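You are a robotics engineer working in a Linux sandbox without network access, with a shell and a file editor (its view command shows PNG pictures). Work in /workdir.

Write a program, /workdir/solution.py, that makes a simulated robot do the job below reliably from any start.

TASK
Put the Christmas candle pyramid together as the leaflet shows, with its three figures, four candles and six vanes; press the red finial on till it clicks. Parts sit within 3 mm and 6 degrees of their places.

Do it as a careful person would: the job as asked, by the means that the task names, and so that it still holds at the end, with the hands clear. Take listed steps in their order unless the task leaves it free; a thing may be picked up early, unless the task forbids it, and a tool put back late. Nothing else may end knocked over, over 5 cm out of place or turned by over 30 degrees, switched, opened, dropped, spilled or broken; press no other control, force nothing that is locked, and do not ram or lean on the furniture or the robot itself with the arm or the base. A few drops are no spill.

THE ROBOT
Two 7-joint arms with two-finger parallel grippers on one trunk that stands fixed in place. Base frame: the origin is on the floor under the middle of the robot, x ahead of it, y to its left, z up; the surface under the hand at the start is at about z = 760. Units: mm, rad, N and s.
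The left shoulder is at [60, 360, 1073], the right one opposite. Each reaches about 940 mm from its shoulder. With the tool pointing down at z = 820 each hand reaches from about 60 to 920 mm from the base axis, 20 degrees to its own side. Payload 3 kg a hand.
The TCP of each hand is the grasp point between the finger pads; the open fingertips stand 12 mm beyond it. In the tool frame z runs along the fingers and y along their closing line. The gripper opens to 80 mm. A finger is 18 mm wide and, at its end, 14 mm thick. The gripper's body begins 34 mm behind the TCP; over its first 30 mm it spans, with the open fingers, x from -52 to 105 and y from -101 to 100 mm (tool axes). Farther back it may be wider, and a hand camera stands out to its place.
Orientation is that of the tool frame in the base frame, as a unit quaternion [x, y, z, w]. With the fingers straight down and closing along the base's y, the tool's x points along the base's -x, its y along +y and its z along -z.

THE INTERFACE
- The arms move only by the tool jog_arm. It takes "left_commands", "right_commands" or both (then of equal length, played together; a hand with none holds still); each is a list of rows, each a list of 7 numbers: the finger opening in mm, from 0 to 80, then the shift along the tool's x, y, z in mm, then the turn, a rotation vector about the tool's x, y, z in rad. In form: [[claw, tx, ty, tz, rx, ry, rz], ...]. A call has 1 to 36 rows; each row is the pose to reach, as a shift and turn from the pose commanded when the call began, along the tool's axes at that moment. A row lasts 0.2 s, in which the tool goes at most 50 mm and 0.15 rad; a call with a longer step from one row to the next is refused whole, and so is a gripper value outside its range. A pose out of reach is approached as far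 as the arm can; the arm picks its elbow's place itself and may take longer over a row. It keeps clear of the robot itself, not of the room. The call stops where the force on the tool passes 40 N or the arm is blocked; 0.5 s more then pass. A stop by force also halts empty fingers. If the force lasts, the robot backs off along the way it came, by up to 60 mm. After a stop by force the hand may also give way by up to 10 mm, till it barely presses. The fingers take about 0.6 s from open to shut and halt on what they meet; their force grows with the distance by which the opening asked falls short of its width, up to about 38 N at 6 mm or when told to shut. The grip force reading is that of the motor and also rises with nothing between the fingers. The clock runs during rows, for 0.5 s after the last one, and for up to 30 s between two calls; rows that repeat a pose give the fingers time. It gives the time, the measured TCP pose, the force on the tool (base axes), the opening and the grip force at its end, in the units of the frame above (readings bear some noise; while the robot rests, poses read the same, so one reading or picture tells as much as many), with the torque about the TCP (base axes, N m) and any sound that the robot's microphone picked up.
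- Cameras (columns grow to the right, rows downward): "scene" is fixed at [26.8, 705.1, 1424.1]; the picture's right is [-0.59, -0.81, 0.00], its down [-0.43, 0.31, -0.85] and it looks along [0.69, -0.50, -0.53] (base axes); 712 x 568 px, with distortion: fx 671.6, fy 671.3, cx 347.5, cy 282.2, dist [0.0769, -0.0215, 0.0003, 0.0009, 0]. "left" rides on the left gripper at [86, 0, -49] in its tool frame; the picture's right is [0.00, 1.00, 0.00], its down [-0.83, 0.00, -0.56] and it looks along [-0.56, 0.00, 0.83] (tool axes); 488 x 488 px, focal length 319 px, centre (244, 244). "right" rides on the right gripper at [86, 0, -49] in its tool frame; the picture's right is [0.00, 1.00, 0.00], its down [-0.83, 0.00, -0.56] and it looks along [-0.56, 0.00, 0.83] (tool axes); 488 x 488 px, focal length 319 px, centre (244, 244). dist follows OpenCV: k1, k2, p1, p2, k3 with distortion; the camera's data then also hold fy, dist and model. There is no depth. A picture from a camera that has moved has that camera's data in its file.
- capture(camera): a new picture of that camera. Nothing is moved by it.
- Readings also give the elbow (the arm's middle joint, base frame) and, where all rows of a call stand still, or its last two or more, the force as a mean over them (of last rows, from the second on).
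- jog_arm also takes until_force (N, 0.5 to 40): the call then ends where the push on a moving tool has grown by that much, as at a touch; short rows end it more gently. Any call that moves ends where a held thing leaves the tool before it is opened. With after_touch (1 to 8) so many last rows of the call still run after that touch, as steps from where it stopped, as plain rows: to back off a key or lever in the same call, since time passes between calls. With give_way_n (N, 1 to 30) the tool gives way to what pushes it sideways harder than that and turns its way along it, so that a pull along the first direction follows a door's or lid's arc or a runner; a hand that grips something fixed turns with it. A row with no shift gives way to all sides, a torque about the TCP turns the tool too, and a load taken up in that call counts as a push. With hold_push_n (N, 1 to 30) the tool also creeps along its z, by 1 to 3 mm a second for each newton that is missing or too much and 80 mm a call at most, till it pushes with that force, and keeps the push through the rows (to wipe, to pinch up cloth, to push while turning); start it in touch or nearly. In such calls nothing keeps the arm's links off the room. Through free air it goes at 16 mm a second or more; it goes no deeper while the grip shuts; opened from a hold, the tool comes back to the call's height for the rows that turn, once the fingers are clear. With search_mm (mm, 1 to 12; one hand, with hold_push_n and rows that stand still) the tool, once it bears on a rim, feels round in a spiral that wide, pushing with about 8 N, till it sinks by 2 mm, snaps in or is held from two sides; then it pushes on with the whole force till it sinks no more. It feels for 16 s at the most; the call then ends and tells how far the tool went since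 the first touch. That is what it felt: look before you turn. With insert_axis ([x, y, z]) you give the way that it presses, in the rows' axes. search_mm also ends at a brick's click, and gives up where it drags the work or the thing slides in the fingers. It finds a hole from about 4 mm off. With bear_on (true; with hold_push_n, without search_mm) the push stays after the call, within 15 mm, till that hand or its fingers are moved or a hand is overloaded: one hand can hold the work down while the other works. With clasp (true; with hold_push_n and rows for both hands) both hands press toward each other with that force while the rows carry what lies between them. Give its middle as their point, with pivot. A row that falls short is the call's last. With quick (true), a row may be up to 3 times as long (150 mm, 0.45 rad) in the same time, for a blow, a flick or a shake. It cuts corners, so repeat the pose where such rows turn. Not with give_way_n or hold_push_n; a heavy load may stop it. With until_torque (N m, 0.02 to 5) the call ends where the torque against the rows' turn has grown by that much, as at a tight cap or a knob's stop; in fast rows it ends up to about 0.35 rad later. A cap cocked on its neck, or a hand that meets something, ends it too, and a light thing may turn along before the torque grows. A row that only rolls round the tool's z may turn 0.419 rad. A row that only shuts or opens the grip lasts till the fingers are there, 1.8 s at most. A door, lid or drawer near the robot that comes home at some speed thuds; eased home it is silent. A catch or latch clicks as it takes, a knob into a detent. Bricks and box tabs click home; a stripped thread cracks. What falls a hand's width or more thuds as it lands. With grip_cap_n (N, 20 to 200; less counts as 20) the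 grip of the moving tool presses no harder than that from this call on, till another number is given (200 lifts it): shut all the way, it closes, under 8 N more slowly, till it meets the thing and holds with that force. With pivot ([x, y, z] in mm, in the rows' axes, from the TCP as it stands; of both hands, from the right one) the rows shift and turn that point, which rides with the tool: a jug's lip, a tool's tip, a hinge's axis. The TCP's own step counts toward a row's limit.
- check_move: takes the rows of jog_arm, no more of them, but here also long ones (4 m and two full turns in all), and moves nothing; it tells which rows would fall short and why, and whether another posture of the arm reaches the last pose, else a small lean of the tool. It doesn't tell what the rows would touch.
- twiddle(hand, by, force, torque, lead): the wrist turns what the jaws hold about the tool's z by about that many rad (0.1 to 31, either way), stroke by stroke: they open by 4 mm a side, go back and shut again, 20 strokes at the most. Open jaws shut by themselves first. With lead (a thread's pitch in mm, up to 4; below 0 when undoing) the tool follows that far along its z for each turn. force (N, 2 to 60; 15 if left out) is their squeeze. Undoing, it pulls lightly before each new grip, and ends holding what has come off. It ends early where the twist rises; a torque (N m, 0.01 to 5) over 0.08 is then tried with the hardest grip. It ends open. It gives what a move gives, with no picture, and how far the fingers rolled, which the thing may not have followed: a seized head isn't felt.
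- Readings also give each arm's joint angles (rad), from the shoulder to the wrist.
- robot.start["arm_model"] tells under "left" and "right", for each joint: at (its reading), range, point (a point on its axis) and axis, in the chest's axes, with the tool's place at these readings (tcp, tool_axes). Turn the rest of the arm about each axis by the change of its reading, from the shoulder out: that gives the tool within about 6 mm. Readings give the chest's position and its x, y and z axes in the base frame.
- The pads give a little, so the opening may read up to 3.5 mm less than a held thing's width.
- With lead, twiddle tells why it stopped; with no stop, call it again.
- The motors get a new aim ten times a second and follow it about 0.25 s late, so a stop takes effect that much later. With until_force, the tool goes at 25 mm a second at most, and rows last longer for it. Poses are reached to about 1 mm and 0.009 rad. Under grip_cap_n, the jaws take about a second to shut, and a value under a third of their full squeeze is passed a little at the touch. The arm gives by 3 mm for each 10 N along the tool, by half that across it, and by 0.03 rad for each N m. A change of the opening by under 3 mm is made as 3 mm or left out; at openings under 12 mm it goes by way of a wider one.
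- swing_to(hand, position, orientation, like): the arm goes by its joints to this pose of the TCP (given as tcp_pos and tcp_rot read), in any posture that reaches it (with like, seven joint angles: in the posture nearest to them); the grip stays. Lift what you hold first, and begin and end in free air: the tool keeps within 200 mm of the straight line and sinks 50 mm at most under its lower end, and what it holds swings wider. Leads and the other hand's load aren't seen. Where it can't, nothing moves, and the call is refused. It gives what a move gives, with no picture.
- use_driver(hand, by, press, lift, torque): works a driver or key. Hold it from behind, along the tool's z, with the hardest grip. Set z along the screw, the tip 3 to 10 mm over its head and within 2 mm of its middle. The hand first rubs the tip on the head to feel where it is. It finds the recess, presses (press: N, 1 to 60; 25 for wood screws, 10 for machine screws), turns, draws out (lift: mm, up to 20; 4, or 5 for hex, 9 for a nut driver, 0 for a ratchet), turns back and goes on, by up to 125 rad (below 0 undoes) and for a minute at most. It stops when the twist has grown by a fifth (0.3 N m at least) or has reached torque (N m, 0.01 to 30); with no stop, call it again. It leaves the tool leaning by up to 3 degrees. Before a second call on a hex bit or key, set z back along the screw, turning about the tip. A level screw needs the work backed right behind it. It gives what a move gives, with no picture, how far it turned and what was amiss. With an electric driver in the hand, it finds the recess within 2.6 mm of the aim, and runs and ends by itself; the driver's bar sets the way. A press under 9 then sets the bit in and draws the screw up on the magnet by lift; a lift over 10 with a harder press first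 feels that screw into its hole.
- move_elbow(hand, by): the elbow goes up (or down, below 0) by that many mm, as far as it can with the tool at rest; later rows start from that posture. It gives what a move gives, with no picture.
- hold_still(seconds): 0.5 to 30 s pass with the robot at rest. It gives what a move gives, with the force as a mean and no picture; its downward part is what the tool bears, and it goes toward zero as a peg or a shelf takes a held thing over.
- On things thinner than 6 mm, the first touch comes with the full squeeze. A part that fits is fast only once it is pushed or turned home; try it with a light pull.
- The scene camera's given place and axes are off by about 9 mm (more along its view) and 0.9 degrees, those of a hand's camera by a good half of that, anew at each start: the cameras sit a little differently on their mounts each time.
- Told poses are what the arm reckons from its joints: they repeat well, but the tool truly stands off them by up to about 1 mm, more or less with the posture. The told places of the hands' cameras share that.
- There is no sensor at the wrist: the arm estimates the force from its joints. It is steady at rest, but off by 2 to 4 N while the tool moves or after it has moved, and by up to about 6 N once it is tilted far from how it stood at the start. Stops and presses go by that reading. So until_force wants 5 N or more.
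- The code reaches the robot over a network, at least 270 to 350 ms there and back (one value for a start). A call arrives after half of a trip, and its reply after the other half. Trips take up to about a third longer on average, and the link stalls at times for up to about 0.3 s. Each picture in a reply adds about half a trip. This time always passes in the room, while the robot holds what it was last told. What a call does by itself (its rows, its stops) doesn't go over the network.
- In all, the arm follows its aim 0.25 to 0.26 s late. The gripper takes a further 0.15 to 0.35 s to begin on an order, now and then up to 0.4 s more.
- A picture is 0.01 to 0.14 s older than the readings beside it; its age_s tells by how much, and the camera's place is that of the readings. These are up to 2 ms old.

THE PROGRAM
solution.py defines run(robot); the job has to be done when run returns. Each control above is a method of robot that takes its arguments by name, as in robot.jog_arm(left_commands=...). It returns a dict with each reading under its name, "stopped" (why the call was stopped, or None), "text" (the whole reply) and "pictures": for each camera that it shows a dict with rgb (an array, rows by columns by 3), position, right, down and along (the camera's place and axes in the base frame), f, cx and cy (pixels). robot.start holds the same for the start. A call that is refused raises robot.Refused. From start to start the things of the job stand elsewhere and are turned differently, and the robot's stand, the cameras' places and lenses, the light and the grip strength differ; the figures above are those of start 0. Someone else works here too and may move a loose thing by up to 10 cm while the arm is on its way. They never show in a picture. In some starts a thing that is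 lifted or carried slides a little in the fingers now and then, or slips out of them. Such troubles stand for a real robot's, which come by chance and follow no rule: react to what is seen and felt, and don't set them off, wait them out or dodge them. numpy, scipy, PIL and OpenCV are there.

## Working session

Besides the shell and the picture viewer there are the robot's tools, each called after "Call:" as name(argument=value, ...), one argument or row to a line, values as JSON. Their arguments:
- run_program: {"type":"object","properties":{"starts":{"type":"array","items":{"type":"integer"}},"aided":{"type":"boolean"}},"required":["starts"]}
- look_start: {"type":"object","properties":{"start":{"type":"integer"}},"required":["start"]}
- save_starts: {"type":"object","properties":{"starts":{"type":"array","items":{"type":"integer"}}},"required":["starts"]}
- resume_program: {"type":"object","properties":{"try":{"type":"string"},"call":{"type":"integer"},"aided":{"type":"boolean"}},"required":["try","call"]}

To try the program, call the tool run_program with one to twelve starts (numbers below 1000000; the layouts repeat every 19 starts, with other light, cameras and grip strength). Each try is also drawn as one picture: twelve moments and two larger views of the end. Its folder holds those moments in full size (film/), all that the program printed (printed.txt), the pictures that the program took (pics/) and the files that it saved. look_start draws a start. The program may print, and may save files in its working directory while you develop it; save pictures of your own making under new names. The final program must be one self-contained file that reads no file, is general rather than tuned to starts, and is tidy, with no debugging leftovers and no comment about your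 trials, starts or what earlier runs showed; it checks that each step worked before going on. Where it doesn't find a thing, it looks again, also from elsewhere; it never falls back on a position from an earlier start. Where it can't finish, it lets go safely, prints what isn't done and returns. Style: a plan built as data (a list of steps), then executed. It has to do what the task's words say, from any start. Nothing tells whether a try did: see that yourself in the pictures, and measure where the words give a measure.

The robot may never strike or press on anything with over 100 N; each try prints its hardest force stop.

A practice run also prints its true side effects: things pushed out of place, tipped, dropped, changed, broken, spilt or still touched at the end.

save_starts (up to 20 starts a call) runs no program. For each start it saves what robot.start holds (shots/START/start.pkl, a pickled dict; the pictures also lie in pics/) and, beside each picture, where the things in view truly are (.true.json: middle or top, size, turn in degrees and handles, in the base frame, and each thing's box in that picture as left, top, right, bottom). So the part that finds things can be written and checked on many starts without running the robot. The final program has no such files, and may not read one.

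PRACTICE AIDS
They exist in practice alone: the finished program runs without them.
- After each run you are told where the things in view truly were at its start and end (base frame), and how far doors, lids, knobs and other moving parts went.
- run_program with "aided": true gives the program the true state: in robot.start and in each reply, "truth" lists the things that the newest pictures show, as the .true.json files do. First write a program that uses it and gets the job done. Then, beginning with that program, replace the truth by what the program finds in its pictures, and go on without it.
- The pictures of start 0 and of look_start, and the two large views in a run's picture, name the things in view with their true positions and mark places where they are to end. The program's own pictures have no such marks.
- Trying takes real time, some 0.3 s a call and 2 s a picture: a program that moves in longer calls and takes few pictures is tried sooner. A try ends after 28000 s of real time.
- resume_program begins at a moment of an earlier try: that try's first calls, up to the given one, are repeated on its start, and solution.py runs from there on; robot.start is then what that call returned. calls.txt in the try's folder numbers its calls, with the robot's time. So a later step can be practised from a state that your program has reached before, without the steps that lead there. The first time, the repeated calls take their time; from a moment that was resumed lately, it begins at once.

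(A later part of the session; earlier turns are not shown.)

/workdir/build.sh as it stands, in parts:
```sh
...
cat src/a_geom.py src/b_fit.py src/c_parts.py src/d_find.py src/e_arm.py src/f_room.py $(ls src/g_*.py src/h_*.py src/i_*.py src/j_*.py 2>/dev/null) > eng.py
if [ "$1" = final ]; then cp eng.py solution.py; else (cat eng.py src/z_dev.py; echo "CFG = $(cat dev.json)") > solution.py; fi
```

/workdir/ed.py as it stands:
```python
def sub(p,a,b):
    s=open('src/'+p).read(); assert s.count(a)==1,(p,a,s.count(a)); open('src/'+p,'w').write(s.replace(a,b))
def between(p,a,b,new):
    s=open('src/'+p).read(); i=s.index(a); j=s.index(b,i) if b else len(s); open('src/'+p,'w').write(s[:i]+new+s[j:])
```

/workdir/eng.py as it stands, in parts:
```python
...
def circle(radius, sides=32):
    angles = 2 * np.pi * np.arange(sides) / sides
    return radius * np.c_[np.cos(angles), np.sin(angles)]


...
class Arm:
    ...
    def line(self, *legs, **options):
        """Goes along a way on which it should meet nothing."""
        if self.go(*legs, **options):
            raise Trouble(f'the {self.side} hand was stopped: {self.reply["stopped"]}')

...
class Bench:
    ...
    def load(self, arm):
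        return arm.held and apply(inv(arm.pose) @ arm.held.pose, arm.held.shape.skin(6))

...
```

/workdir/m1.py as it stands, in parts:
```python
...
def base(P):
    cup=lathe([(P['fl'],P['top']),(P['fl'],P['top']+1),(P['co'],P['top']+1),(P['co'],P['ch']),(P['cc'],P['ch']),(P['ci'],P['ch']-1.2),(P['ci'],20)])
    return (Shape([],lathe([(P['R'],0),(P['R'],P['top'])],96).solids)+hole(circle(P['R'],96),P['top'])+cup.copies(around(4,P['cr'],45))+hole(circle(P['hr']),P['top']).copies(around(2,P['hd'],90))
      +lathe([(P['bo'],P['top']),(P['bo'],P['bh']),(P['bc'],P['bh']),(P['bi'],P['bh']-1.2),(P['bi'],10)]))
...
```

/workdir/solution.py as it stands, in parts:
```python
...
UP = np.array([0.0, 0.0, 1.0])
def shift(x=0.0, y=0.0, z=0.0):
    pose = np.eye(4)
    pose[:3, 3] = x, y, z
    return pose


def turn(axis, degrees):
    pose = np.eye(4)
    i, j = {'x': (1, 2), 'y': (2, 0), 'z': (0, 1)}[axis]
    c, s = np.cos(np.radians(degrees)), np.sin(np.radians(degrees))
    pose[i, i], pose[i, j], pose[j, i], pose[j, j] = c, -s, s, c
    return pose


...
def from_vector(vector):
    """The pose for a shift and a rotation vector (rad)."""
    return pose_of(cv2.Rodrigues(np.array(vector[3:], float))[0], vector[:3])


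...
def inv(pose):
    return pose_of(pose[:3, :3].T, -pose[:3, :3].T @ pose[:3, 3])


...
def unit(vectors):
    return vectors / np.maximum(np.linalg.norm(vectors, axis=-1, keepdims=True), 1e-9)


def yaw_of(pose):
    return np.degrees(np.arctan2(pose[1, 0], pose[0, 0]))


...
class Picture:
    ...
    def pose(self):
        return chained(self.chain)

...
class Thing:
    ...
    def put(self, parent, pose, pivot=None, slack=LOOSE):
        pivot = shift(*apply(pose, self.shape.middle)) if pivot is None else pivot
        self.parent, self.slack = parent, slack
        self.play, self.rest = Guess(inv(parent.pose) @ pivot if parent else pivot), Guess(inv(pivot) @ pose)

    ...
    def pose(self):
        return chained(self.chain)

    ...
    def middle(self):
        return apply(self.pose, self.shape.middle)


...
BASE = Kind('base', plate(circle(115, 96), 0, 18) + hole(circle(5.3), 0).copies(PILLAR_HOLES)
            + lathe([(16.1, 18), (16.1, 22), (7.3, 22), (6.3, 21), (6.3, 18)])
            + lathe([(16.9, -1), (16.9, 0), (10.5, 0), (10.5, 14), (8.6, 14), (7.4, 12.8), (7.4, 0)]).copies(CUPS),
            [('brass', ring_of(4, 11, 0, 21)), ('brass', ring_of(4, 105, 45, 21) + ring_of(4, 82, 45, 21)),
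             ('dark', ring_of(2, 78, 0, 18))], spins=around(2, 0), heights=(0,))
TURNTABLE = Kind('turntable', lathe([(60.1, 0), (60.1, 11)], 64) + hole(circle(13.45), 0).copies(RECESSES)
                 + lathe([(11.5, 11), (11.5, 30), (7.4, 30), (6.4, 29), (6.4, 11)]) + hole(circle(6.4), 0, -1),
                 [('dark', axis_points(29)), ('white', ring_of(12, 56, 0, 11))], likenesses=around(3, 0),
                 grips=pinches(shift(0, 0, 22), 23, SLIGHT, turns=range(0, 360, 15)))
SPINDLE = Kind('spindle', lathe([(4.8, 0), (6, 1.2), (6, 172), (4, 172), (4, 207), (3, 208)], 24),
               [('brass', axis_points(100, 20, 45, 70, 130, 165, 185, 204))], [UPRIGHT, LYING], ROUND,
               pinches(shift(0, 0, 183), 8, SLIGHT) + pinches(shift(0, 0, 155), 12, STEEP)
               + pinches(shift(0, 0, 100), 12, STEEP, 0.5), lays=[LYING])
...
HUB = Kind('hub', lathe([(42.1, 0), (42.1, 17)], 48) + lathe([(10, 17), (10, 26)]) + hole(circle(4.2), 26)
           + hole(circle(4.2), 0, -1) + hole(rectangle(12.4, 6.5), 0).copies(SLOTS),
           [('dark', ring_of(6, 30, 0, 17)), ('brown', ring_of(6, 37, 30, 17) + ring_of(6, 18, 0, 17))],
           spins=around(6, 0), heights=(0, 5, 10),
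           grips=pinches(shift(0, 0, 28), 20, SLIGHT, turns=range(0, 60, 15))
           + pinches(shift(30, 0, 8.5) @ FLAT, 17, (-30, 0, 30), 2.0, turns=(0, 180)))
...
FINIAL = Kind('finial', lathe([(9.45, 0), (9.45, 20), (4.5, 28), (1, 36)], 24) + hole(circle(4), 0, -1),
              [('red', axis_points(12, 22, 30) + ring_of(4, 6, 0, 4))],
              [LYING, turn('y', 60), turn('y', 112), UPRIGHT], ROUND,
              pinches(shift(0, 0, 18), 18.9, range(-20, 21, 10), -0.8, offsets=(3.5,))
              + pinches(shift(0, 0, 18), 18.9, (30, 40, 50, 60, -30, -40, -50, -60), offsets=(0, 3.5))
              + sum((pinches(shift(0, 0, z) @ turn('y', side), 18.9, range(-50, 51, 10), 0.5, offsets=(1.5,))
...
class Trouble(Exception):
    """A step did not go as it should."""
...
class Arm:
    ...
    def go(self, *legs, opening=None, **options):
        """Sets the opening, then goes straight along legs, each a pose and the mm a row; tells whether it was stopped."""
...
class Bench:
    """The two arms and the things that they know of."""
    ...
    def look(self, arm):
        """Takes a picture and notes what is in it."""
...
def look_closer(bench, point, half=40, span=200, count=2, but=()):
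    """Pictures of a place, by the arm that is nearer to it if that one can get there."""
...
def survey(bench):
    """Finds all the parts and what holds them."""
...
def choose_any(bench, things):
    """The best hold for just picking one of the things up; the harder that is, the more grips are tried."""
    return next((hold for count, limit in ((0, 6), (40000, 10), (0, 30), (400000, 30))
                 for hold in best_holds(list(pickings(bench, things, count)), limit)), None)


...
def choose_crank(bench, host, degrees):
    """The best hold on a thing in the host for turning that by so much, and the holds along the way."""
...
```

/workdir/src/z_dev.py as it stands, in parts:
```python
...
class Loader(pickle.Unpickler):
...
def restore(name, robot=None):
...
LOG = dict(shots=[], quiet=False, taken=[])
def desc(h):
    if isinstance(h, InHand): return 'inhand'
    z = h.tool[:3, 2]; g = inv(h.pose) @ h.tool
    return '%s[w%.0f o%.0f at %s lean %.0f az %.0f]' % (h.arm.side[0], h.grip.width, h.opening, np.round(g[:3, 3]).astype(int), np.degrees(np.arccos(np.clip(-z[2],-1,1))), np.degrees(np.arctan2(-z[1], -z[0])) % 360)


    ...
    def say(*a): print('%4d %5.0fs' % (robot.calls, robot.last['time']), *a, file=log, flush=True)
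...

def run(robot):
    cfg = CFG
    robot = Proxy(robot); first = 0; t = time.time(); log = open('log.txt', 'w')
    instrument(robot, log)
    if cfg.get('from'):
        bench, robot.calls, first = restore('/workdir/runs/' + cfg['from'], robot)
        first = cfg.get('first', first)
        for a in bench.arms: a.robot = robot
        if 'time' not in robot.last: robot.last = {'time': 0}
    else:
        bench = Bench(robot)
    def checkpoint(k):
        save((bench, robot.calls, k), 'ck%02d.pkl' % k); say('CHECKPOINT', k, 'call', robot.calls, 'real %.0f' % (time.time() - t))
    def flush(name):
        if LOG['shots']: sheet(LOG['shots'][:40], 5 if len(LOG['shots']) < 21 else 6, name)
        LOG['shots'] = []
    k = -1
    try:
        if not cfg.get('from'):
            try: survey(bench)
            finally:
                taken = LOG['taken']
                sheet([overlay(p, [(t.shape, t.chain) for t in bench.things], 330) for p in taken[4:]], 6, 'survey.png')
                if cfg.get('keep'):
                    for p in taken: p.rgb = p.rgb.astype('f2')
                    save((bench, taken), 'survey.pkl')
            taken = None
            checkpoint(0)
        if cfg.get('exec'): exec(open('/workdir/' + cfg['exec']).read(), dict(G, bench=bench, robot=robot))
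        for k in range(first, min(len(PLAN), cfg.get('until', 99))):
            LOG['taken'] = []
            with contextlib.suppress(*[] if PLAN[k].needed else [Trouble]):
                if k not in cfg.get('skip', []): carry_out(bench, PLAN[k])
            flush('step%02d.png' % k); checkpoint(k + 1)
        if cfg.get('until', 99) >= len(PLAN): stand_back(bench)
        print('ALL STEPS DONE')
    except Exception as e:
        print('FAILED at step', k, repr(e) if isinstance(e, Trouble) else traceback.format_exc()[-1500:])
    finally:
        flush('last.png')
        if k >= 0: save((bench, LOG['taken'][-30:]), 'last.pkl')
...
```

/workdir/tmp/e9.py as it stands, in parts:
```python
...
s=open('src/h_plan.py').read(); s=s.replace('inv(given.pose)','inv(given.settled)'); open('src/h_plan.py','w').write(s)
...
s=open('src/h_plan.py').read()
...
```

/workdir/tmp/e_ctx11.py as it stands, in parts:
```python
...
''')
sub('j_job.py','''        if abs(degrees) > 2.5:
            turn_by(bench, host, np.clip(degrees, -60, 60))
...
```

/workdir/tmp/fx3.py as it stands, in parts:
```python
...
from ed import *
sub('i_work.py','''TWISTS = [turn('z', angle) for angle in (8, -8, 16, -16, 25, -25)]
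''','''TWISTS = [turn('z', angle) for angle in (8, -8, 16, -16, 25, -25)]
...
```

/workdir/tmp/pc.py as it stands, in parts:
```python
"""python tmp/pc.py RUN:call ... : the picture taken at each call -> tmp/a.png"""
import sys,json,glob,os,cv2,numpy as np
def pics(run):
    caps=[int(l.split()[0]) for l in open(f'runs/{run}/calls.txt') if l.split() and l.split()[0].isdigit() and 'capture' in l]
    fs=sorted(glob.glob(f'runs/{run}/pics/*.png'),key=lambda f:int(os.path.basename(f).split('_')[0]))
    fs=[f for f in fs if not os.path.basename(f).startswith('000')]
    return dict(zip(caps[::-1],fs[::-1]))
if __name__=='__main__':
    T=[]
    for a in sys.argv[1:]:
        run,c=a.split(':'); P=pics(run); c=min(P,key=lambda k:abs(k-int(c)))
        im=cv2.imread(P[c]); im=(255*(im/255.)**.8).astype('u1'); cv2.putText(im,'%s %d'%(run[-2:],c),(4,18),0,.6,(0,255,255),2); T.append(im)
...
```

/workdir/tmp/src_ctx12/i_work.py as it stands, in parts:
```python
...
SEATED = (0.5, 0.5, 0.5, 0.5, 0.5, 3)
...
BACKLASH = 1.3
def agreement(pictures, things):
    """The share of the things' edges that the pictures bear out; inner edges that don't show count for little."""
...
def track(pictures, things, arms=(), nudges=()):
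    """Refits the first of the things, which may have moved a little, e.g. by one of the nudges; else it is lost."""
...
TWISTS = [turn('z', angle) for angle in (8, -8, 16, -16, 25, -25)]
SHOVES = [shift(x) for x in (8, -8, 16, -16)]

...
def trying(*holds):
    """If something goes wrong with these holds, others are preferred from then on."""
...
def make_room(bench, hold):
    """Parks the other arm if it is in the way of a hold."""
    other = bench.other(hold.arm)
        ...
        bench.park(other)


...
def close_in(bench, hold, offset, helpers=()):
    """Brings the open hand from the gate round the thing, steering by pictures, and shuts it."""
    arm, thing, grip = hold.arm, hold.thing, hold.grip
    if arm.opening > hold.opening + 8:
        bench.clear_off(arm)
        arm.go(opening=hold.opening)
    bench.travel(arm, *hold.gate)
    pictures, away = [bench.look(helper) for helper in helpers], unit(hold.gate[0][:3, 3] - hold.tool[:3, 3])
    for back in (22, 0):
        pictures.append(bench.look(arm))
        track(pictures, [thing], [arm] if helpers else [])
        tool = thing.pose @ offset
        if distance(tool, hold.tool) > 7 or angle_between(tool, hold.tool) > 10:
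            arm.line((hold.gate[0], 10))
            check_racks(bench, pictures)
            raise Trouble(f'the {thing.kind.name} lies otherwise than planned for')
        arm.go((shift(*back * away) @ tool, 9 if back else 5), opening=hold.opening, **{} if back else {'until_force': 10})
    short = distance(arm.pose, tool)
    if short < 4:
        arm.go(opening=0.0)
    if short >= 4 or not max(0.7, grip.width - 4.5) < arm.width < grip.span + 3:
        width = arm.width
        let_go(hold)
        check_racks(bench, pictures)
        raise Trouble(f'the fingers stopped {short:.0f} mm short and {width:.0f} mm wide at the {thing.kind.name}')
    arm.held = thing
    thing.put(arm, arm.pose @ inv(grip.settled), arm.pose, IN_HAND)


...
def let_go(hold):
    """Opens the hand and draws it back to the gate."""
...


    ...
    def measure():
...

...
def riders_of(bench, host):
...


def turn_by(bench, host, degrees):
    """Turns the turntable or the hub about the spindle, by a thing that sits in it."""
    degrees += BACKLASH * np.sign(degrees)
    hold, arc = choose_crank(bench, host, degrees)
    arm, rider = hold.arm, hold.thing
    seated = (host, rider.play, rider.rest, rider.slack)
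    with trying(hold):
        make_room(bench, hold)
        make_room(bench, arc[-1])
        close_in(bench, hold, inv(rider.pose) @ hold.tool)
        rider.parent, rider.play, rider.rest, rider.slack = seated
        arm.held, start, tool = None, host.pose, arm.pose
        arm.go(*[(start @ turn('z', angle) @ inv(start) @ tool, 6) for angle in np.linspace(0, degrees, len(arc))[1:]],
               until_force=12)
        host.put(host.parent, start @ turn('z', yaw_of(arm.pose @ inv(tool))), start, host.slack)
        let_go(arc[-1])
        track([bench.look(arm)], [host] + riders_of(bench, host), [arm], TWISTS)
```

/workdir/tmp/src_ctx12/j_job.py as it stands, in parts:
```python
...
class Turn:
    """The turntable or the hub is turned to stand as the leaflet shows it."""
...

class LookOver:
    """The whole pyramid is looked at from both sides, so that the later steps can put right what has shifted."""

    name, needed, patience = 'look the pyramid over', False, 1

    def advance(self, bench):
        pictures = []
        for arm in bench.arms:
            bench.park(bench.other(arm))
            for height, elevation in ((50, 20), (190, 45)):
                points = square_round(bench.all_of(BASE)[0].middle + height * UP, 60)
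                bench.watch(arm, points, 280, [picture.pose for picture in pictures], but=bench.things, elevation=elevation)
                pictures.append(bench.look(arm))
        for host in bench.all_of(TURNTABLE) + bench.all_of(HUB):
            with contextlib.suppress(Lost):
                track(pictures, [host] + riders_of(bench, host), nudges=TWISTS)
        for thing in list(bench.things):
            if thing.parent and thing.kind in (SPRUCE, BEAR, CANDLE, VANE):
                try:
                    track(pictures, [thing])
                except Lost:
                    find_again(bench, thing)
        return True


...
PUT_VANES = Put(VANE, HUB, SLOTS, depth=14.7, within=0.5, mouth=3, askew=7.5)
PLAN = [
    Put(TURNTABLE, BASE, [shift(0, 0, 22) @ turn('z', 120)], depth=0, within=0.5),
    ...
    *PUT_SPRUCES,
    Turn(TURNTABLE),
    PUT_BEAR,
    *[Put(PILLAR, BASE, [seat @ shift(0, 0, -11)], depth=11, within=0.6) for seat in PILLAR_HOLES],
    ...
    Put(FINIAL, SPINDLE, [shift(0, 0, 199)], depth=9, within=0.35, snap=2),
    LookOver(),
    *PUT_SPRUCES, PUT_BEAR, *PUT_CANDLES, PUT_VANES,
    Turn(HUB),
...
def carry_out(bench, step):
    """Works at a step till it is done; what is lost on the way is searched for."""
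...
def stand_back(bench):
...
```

View /workdir/tmp/a.png

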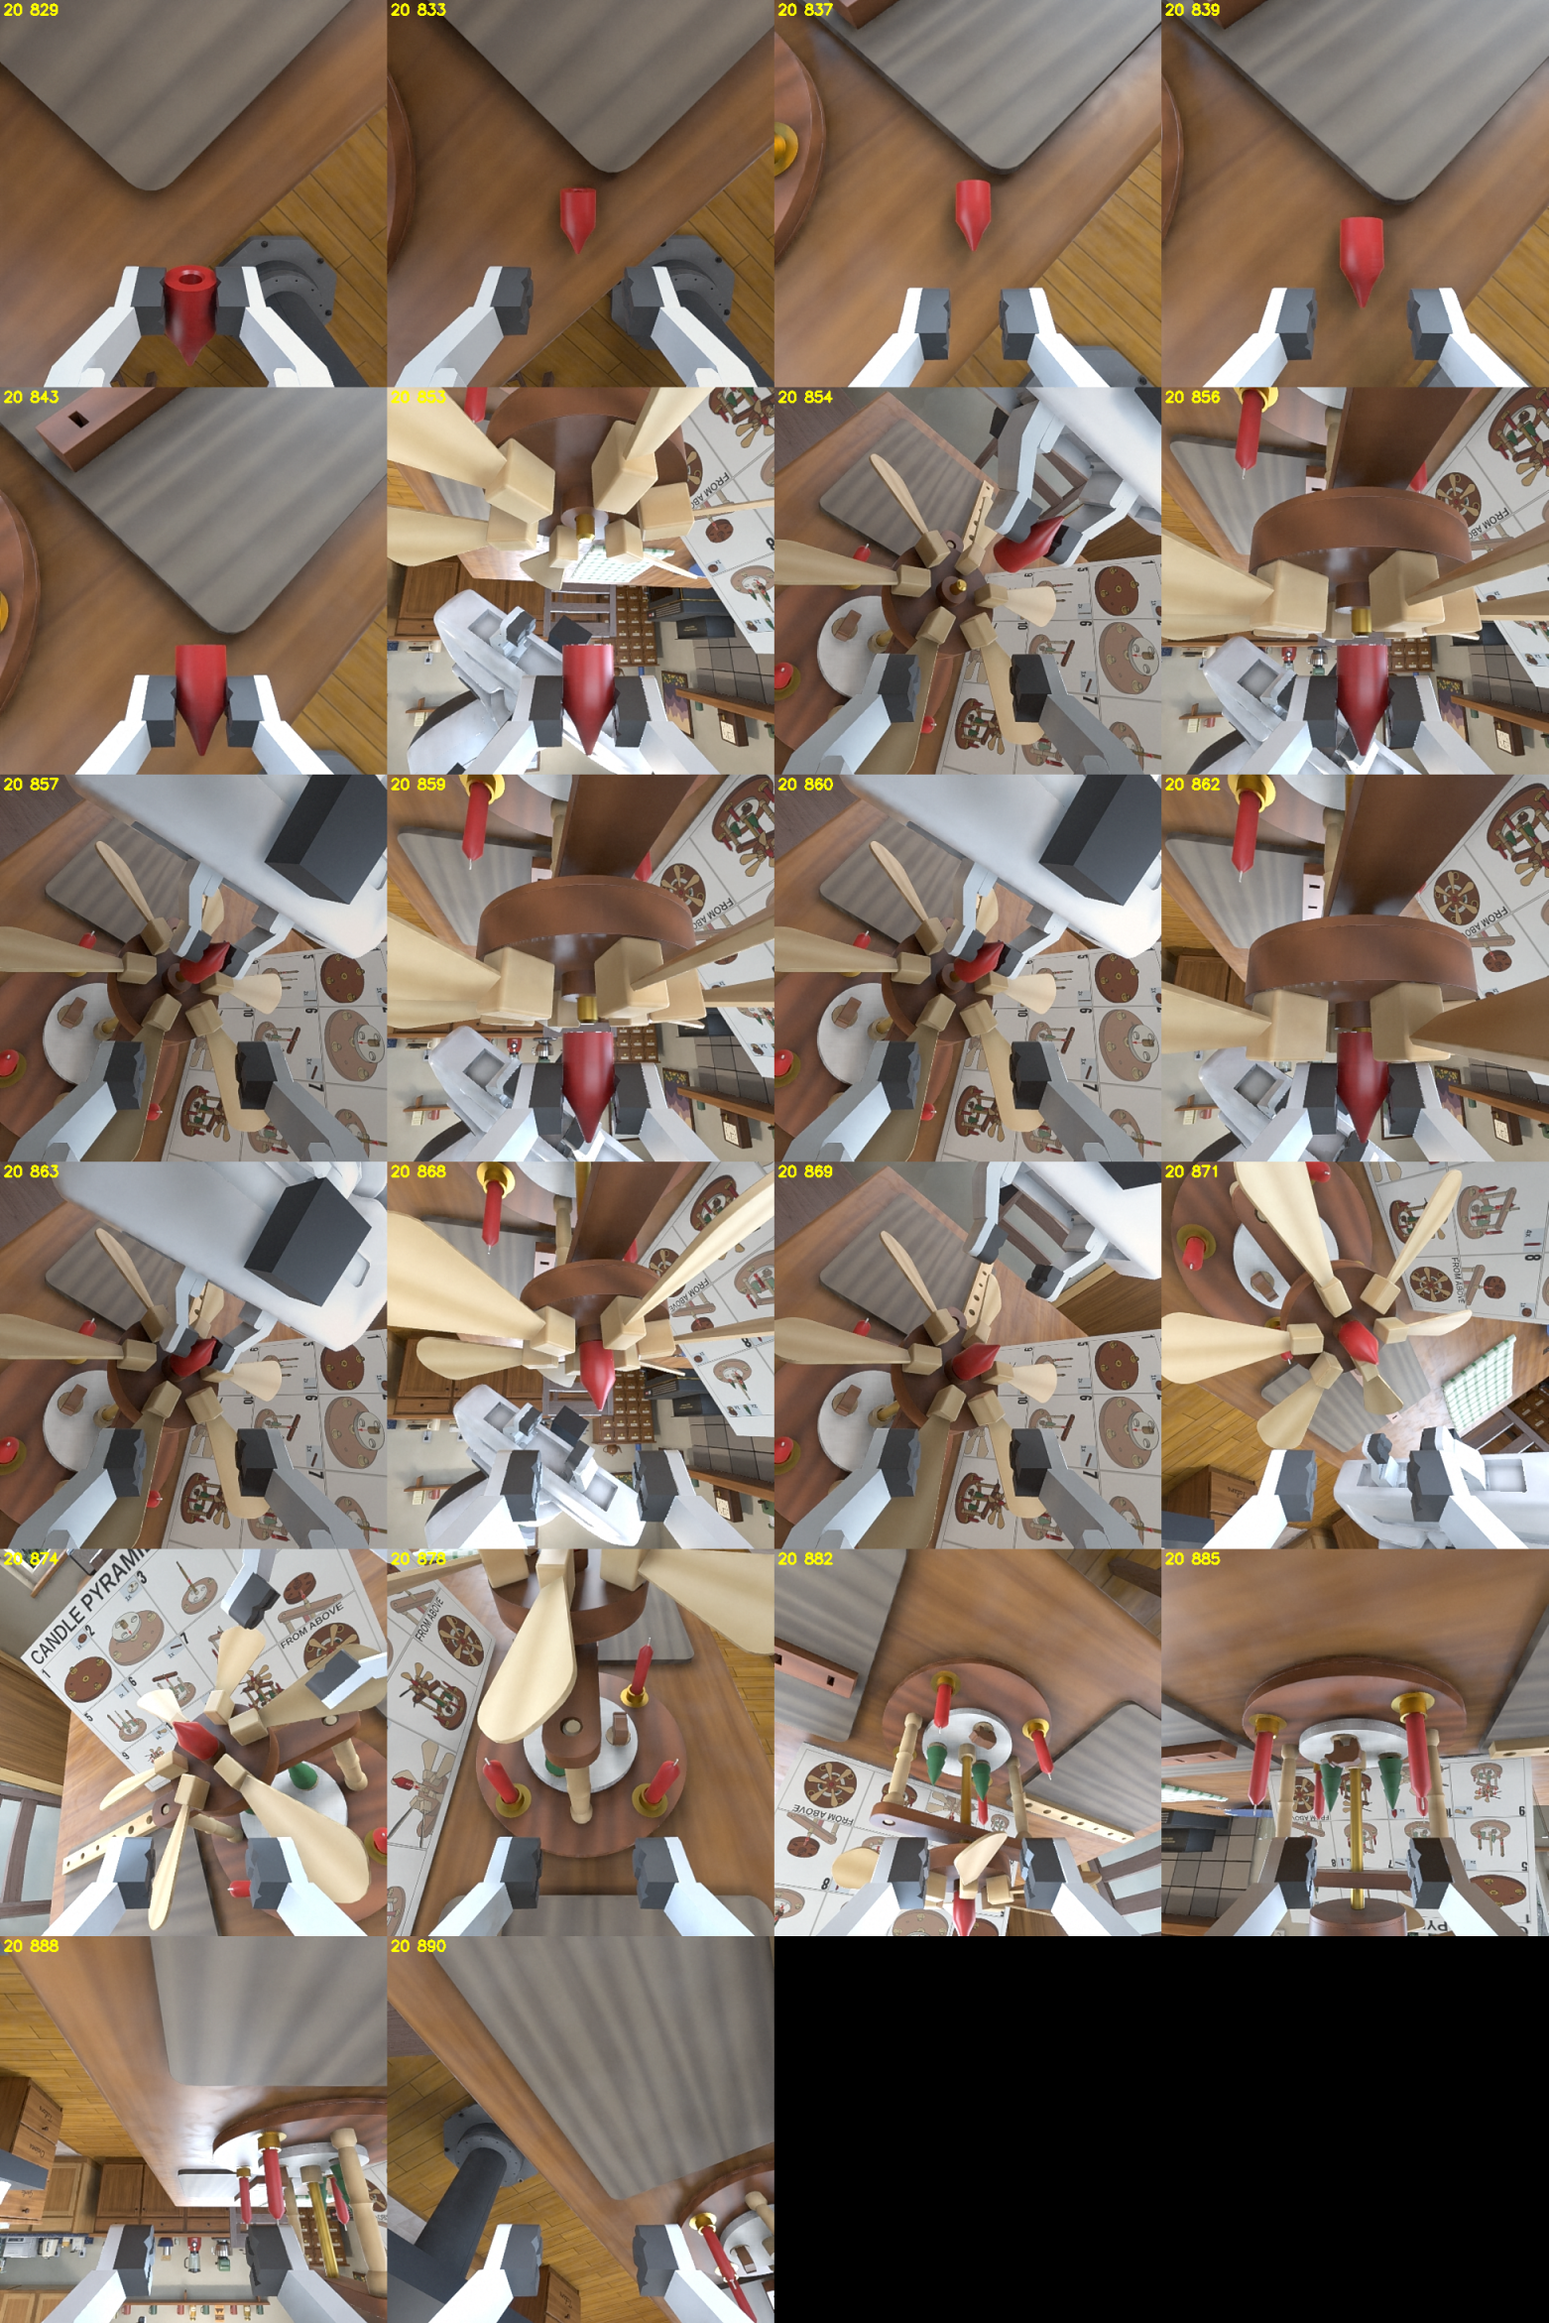

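```bash
cd /workdir; cat > tmp/t.py <<'EOF'
import sys,json,cv2,numpy as np,glob
sys.path.insert(0,'tmp')
from pc import pics
P=pics('038_start118')
for c in sorted(P):
    im=cv2.imread(P[c]).astype(int); d=json.load(open(P[c][:-3]+'json'))
    m=((im[...,2]>1.9*im[...,1])&(im[...,2]>1.6*im[...,0])&(im[...,2]>90)&(im[...,0]>0.85*im[...,1])).astype('u1')
    n,l,st,ce=cv2.connectedComponentsWithStats(cv2.morphologyEx(m,cv2.MORPH_OPEN,np.ones((3,3))))
    out=[]
    for k in range(1,n):
        v=np.array(d['along'])+np.array(d['right'])*(ce[k][0]-d['cx'])/d['f']+np.array(d['down'])*(ce[k][1]-d['cy'])/d['f']
        o=np.array(d['position'])
        if v[2]>-0.3 or st[k,4]<40: continue
        p=o+v*(775-o[2])/v[2]
        if p[1]<-120 and 780<p[0]<1020 and p[1]>-400: out.append(np.round(p[:2]).astype(int).tolist())
    if out: print(c,out,end='; ')
print()
P=pics('038_start120')
cs=[854,857,860,863,869]
T=[cv2.resize(cv2.imread(P[c])[170:350,130:310],None,fx=2.2,fy=2.2,interpolation=cv2.INTER_CUBIC) for c in cs]
for t in T:
    for k in range(0,396,44): cv2.line(t,(k,0),(k,396),(255,255,0),1); cv2.line(t,(0,k),(396,k),(255,255,0),1)
for c in cs+[853,856,859,862,868]:
    d=json.load(open(P[c][:-3]+'json')); print(c,np.round(d['position'],1),np.round(d['along'],3),np.round(d['right'],2),np.round(d['down'],2))
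F=sorted(glob.glob('runs/038_start118/film/*.png'))
U=[cv2.resize(cv2.imread(f)[130:330,420:620],(330,330),interpolation=cv2.INTER_CUBIC) for f in F]
top=(255*(np.hstack(T)/255.)**.7).astype('u1')
cv2.imwrite('tmp/a.png',np.vstack([top,np.hstack(U[:6]),np.hstack(U[6:])]))
EOF
./py tmp/t.py
```

```text
1 [[903, -180]]; 14 [[894, -176]]; 21 [[908, -194]]; 37 [[884, -173]]; 39 [[885, -178]]; 42 [[900, -181]]; 45 [[912, -185]]; 110 [[896, -179]]; 113 [[895, -179]]; 116 [[894, -179]]; 119 [[895, -180]]; 122 [[895, -178]]; 203 [[892, -183]]; 254 [[893, -179], [891, -190]]; 257 [[894, -179]]; 260 [[893, -180], [895, -195]]; 263 [[894, -178]]; 266 [[893, -180]]; 269 [[893, -178]]; 285 [[898, -179]]; 288 [[897, -177]]; 294 [[897, -177]]; 297 [[897, -178]]; 323 [[888, -187]]; 326 [[888, -185]]; 329 [[888, -186]]; 332 [[888, -186]]; 335 [[888, -186]]; 338 [[888, -186]]; 451 [[874, -200], [895, -181]]; 453 [[856, -177], [895, -184]]; 457 [[895, -180], [844, -121]]; 462 [[894, -178]]; 465 [[894, -180], [845, -133]]; 468 [[847, -150], [894, -181]]; 471 [[850, -170], [894, -179]]; 488 [[895, -178]]; 522 [[891, -177]]; 525 [[891, -177]]; 528 [[891, -177]]; 531 [[891, -176]]; 534 [[891, -177]]; 537 [[898, -180]]; 543 [[895, -180]]; 549 [[889, -174]]; 552 [[888, -176]]; 555 [[890, -176]]; 558 [[890, -175]]; 561 [[889, -175]]; 564 [[891, -176]]; 567 [[891, -176]]; 584 [[905, -162], [916, -160]]; 590 [[908, -170]]; 605 [[895, -186]]; 611 [[894, -173], [895, -186]]; 614 [[895, -186]]; 647 [[896, -178]]; 650 [[896, -178]]; 653 [[896, -179]]; 656 [[896, -179]]; 659 [[896, -179]]; 662 [[896, -178]]; 761 [[960, -206]]; 763 [[958, -198]]; 765 [[956, -204]]; 769 [[955, -207]]; 771 [[957, -197]]; 773 [[951, -201]]; 776 [[949, -198]]; 778 [[956, -207]]; 780 [[951, -203]]; 783 [[949, -199]]; 785 [[956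, -208]]; 787 [[950, -203]]; 790 [[949, -199]]; 792 [[956, -207]]; 794 [[951, -203]]; 797 [[949, -199]]; 799 [[956, -207]]; 801 [[950, -203]]; 804 [[949, -199]]; 806 [[955, -207]]; 808 [[950, -203]]; 811 [[949, -198]]; 813 [[956, -208]]; 815 [[950, -204]]; 818 [[949, -199]]; 820 [[956, -208]]; 822 [[951, -203]]; 825 [[950, -199]]; 827 [[956, -207]]; 829 [[951, -203]]; 
854 [ 710.6  -76.9 1099.2] [ 0.342  0.607 -0.718] [0.79 0.22 0.57] [ 0.51 -0.76 -0.4 ]
857 [ 710.6  -76.9 1099.1] [ 0.342  0.607 -0.718] [0.79 0.22 0.57] [ 0.51 -0.76 -0.4 ]
860 [ 710.6  -76.9 1099.1] [ 0.342  0.607 -0.718] [0.79 0.22 0.57] [ 0.51 -0.76 -0.4 ]
863 [ 710.5  -76.9 1099.2] [ 0.342  0.607 -0.718] [0.79 0.22 0.57] [ 0.51 -0.76 -0.4 ]
869 [ 710.6  -76.9 1099.1] [ 0.342  0.607 -0.718] [0.79 0.22 0.57] [ 0.51 -0.76 -0.4 ]
853 [ 749.   118.1 1020. ] [ 0.206 -0.944 -0.258] [0.98 0.21 0.01] [ 0.04 -0.25  0.97]
856 [748.7 120.  982.3] [ 0.204 -0.942 -0.266] [0.98 0.21 0.01] [ 0.05 -0.26  0.96]
859 [748.4 120.4 983.8] [ 0.204 -0.938 -0.281] [0.98 0.21 0.01] [ 0.05 -0.28  0.96]
862 [747.6 120.3 971. ] [ 0.214 -0.938 -0.272] [0.98 0.22 0.01] [ 0.05 -0.27  0.96]
868 [ 739.6  156.9 1010.7] [ 0.215 -0.94  -0.267] [0.98 0.22 0.01] [ 0.04 -0.26  0.96]
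```

View /workdir/tmp/a.png

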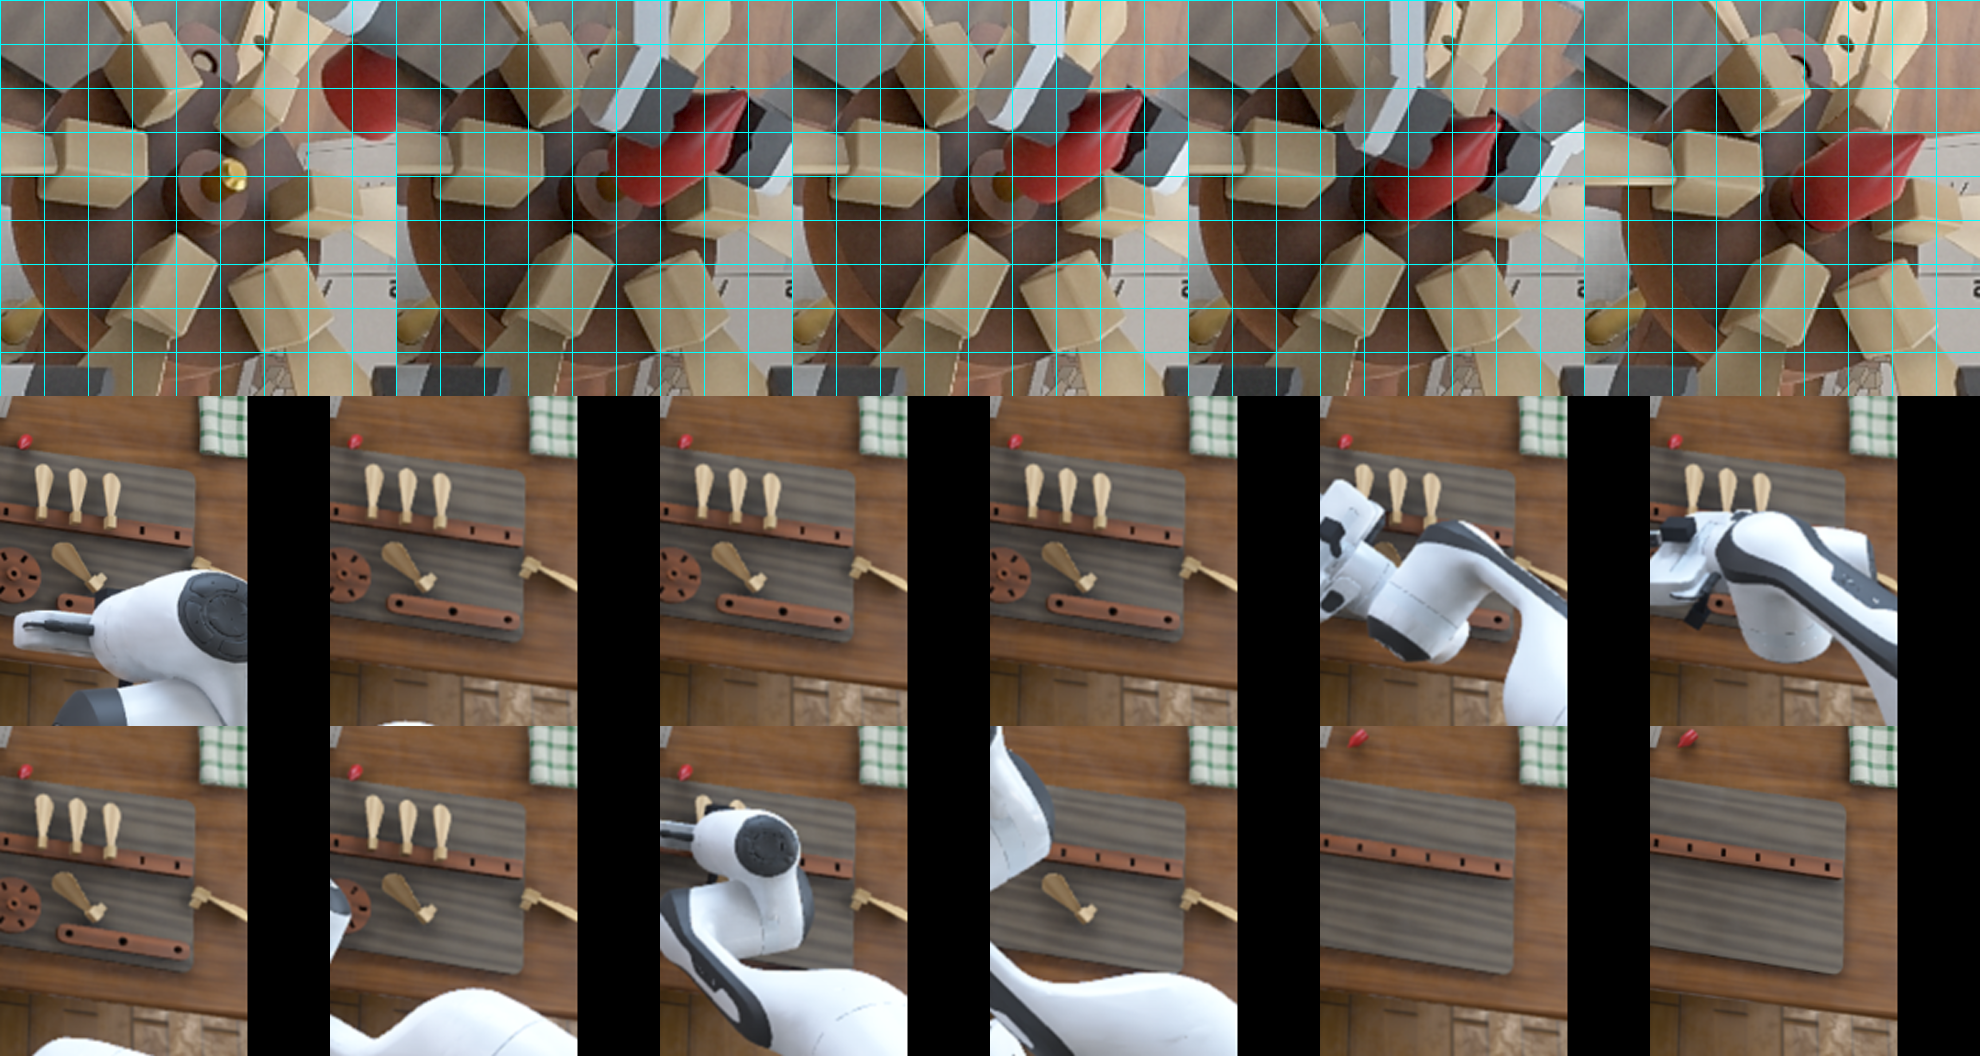

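```bash
cd /workdir; cat > tmp/fx5.py <<'EOF'
import sys; sys.path.insert(0,'/workdir')
from ed import *
sub('i_work.py','''SHOVES = [''','''LEANS = [turn('z', yaw) @ turn('y', 2) @ turn('z', -yaw) for yaw in range(0, 360, 45)]
SHOVES = [''')
sub('i_work.py','''    let_go(hold)
    measure()
''','''    let_go(hold)
    if not step.snap:
        measure()
''')
between('i_work.py','def turn_by',None,'''def grasp_seated(bench, hold):
    """Shuts the hand on a thing that stays in its seat."""
    thing = hold.thing
    seated = thing.parent, thing.play, thing.rest, thing.slack
    close_in(bench, hold, inv(thing.pose) @ hold.tool)
    thing.parent, thing.play, thing.rest, thing.slack = seated
    hold.arm.held = None


def turn_by(bench, host, degrees):
    """Turns the turntable or the hub about the spindle, by a thing that sits in it."""
    degrees += BACKLASH * np.sign(degrees)
    hold, arc = choose_crank(bench, host, degrees)
    arm = hold.arm
    with trying(hold):
        make_room(bench, hold)
        make_room(bench, arc[-1])
        grasp_seated(bench, hold)
        start, tool = host.pose, arm.pose
        arm.go(*[(start @ turn('z', angle) @ inv(start) @ tool, 6) for angle in np.linspace(0, degrees, len(arc))[1:]],
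               until_force=12)
        host.put(host.parent, start @ turn('z', yaw_of(arm.pose @ inv(tool))), start, host.slack)
        let_go(arc[-1])
        track([bench.look(arm)], [host] + riders_of(bench, host), [arm], TWISTS)


def set_upright(bench, spindle, finial):
    """Takes the spindle by its finial and tips it about its foot till it stands upright."""
    hold, foot = choose_any(bench, [finial]), spindle.pose[:3, 3]
    if not hold:
        raise Trouble('there is no way to take hold of the finial')
    with trying(hold):
        make_room(bench, hold)
        grasp_seated(bench, hold)
        tip = shift(*foot) @ from_vector(np.r_[0, 0, 0, np.cross(unit(finial.middle - foot), UP)]) @ shift(*-foot)
        hold.arm.go((tip @ hold.arm.pose, 1.5), until_force=12)
        spindle.put(spindle.parent, tip @ spindle.pose, tip @ spindle.pose, SEATED)
        let_go(hold)
''')
sub('j_job.py','''class LookOver:''','''class Straighten:
    """The spindle stays leaning once its top has been pushed aside far enough; it is then set upright again."""

    name, needed, patience = 'set the spindle upright', False, 2

    def advance(self, bench):
        (base,), (spindle,), (hub,), (finial,) = map(bench.all_of, (BASE, SPINDLE, HUB, FINIAL))
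        pictures = look_closer(bench, hub.middle + 20 * UP, 50, 220, 2, bench.things)
        try:
            track(pictures, [spindle, hub, finial] + riders_of(bench, hub), nudges=LEANS)
        except Lost as lost:
            raise Trouble('the top of the pyramid was not made out') from lost
        if np.linalg.norm((finial.middle - base.middle)[:2]) < 3.5:
            return True
        set_upright(bench, spindle, finial)
        return False


class LookOver:''')
sub('j_job.py','''    LookOver(),
''','''    STRAIGHTEN,
    LookOver(),
''')
sub('j_job.py','''    Turn(TURNTABLE),
]''','''    TURN_TURNTABLE,
    STRAIGHTEN,
]''')
sub('j_job.py','''    Turn(TURNTABLE),
''','''    TURN_TURNTABLE,
''')
sub('j_job.py','''PLAN = [''','''TURN_TURNTABLE, STRAIGHTEN = Turn(TURNTABLE), Straighten()
PLAN = [''')
between('j_job.py','def run(robot)',None,'''def run(robot):
    bench, done = Bench(robot), dict.fromkeys(PLAN, False)
    try:
        survey(bench)
        for step in PLAN:
            done[step] = False
            with contextlib.suppress(*[] if step.needed else [Trouble]):
                carry_out(bench, step)
                done[step] = True
    except Trouble as trouble:
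        print(f'Giving up: {trouble}')
    stand_back(bench)
    undone = [step.name for step in done if not done[step]]
    print('Not done: ' + '; '.join(undone) if undone else 'The pyramid is put together.')
''')
sub('z_dev.py','''            LOG['taken'] = []
            with''','''            LOG['taken'] = []
            if cfg.get('lean') and k in (17, 26): force_lean(bench, k); carry_out(bench, STRAIGHTEN) if k == 17 else 0
            with''')
sub('z_dev.py','''def run(robot):
    cfg''','''def force_lean(bench, k):
    (base,), (spindle,), (finial,) = map(bench.all_of, (BASE, SPINDLE, FINIAL))
    yaw = {20: 0, -30: 180, 120: 45, 70: 90}[min((20, -30, 120, 70), key=lambda y: abs(y - base.middle[1]))] + (180 if k == 26 else 0)
    hold, foot = choose_any(bench, [finial]), spindle.pose[:3, 3]
    make_room(bench, hold); grasp_seated(bench, hold)
    tip = shift(*foot) @ turn('z', yaw) @ turn('y', 2.0) @ turn('z', -yaw) @ shift(*-foot)
    hold.arm.go((tip @ hold.arm.pose, 1.5), until_force=8); say('FORCED LEAN', yaw, desc(hold))
    let_go(hold)


def run(robot):
    cfg''')
EOF
python tmp/fx5.py; echo '{"lean":1,"skip":[2,3,4,5,9,10,11,12,18,19,20,21,22,23,24,27]}' > dev.json; ./build.sh
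cat > tmp/t.py <<'EOF'
from lp import *
import solution as S, time
print([(k,s.name) for k,s in enumerate(PLAN)][14:])
for run in ('037_start100','037_start103','037_start104','037_start108','037_start112','035_start92'):
    L=[l.split() for l in open(f'runs/{run}/log.txt') if 'CHECKPOINT' in l]; c={int(l[3]):int(l[0]) for l in L}
    for lean in (0,1):
        bench=restore(f'runs/{run}/ck16.pkl')[0]
        (base,), (spindle,), (hub,), (finial,) = map(bench.all_of, (BASE, SPINDLE, HUB, FINIAL))
        if lean: spindle.play.pose=spindle.play.pose@turn('z',len(run)*37+c[16])@turn('y',1.9)@turn('z',-len(run)*37-c[16])
        P=load(run,bench,c[16]+1,c[17]); P=[P[1],P[3]]
        b=np.round((finial.middle-base.middle)[:2],1); t=time.time()
        try: track(P,[spindle,hub,finial]+riders_of(bench,hub),nudges=LEANS); r='ok'
        except Lost: r='LOST'
        print(run,r,b,'->',np.round((finial.middle-base.middle)[:2],1),'agree %.2f'%agreement(P,[spindle,hub,finial]),'%.1fs'%(time.time()-t),flush=True)
    h=choose_any(bench,[finial]); print('   ',h and desc(h))
EOF
T=120 ./py tmp/t.py
```

```text
[(14, 'put a vane on the hub'), (15, 'put a finial on the spindle'), (16, 'set the spindle upright'), (17, 'look the pyramid over'), (18, 'put a spruce on the turntable'), (19, 'put a spruce on the turntable'), (20, 'put a bear on the turntable'), (21, 'put a candle on the base'), (22, 'put a candle on the base'), (23, 'put a candle on the base'), (24, 'put a candle on the base'), (25, 'put a vane on the hub'), (26, 'turn the hub as drawn'), (27, 'turn the turntable as drawn'), (28, 'set the spindle upright')]
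037_start100 ok [ 0.2 -0.3] -> [0.4 0.2] agree 0.74 0.6s
037_start100 ok [3.3 6.2] -> [0.4 0.2] agree 0.74 1.0s
    l[w19 o35 at [ 0  0 25] lean 1 az 233]
037_start103 ok [-0.1 -0.3] -> [ 0.8 -0.1] agree 0.64 3.9s
037_start103 ok [-6.   3.9] -> [ 0.7 -0.1] agree 0.64 3.8s
    l[w19 o35 at [ 0  0 25] lean 0 az 341]
037_start104 ok [ 1.4 -0.6] -> [ 0.4 -0.1] agree 0.71 0.5s
037_start104 ok [5.3 5.4] -> [ 0.4 -0.2] agree 0.71 4.1s
    r[w19 o35 at [-1  0 25] lean 10 az 204]
037_start108 ok [-0.3 -1.1] -> [-0.7 -0.9] agree 0.63 4.6s
037_start108 ok [6.6 0.9] -> [-0.7 -1. ] agree 0.63 4.5s
    l[w19 o35 at [-1  0 25] lean 11 az 151]
037_start112 ok [ 1.1 -0.4] -> [0.3 0.1] agree 0.69 4.7s
037_start112 ok [0.6 6.8] -> [0.2 0.1] agree 0.69 4.0s
    l[w19 o35 at [ 0  0 25] lean 0 az 224]
035_start92 ok [0.4 0.5] -> [ 0.7 -0.1] agree 0.73 0.5s
035_start92 ok [7.6 0.6] -> [ 0.7 -0.1] agree 0.73 4.2s
    l[w19 o35 at [-2  0 25] lean 20 az 99]
```

```bash
cd /workdir; cat > tmp/t.py <<'EOF'
import sys,json,cv2,numpy as np,glob
sys.path.insert(0,'tmp')
from pc import pics
P=pics('038_start118'); T=[]
for c in sorted(P):
    if c<655 or c>762: continue
    d=json.load(open(P[c][:-3]+'json')); R=np.array([d['right'],d['down'],d['along']]); q=R@(np.array([920,-188,770.])-d['position'])
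    u=d['f']*q[:2]/q[2]+244
    if q[2]>50 and (abs(u-244)<240).all():
        s=d['f']*70/q[2]; M=np.array([[120/s,0,120-u[0]*120/s],[0,120/s,120-u[1]*120/s]])
        im=cv2.warpAffine(cv2.imread(P[c]),M,(240,240)); cv2.putText(im,'%d %s'%(c,P[c][-9:-4]),(4,18),0,.6,(0,255,255),2)
        for p in ([895,-179,770],[957,-203,770]):
            q=R@(np.array(p)-d['position']); v=M@np.r_[d['f']*q[:2]/q[2]+244,1]; cv2.circle(im,tuple(int(x) for x in v),22,(0,255,0),1)
        T.append(im)
T+=[T[0]*0]*(-len(T)%7); cv2.imwrite('tmp/a.png',np.vstack([np.hstack(T[i:i+7]) for i in range(0,len(T),7)]))
EOF
./py tmp/t.py; sed -n '660,700p' runs/038_start118/calls.txt | awk '{printf "%s:%s ", $1,$4}'
```

```text
660:jog_arm 661:capture 662:capture 663:swing_to 664:swing_to 665:capture 666:jog_arm 667:capture 668:jog_arm 669:jog_arm 670:jog_arm 671:capture 672:swing_to 673:swing_to 674:swing_to 675:swing_to 676:swing_to 677:jog_arm 678:swing_to 679:swing_to 680:capture 681:capture 682:jog_arm 683:capture 684:jog_arm 685:jog_arm 686:jog_arm 687:capture 688:swing_to 689:swing_to 690:swing_to 691:swing_to 692:swing_to 693:swing_to 694:swing_to 695:capture 696:capture 697:jog_arm 698:capture 699:capture 700:jog_arm 
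```

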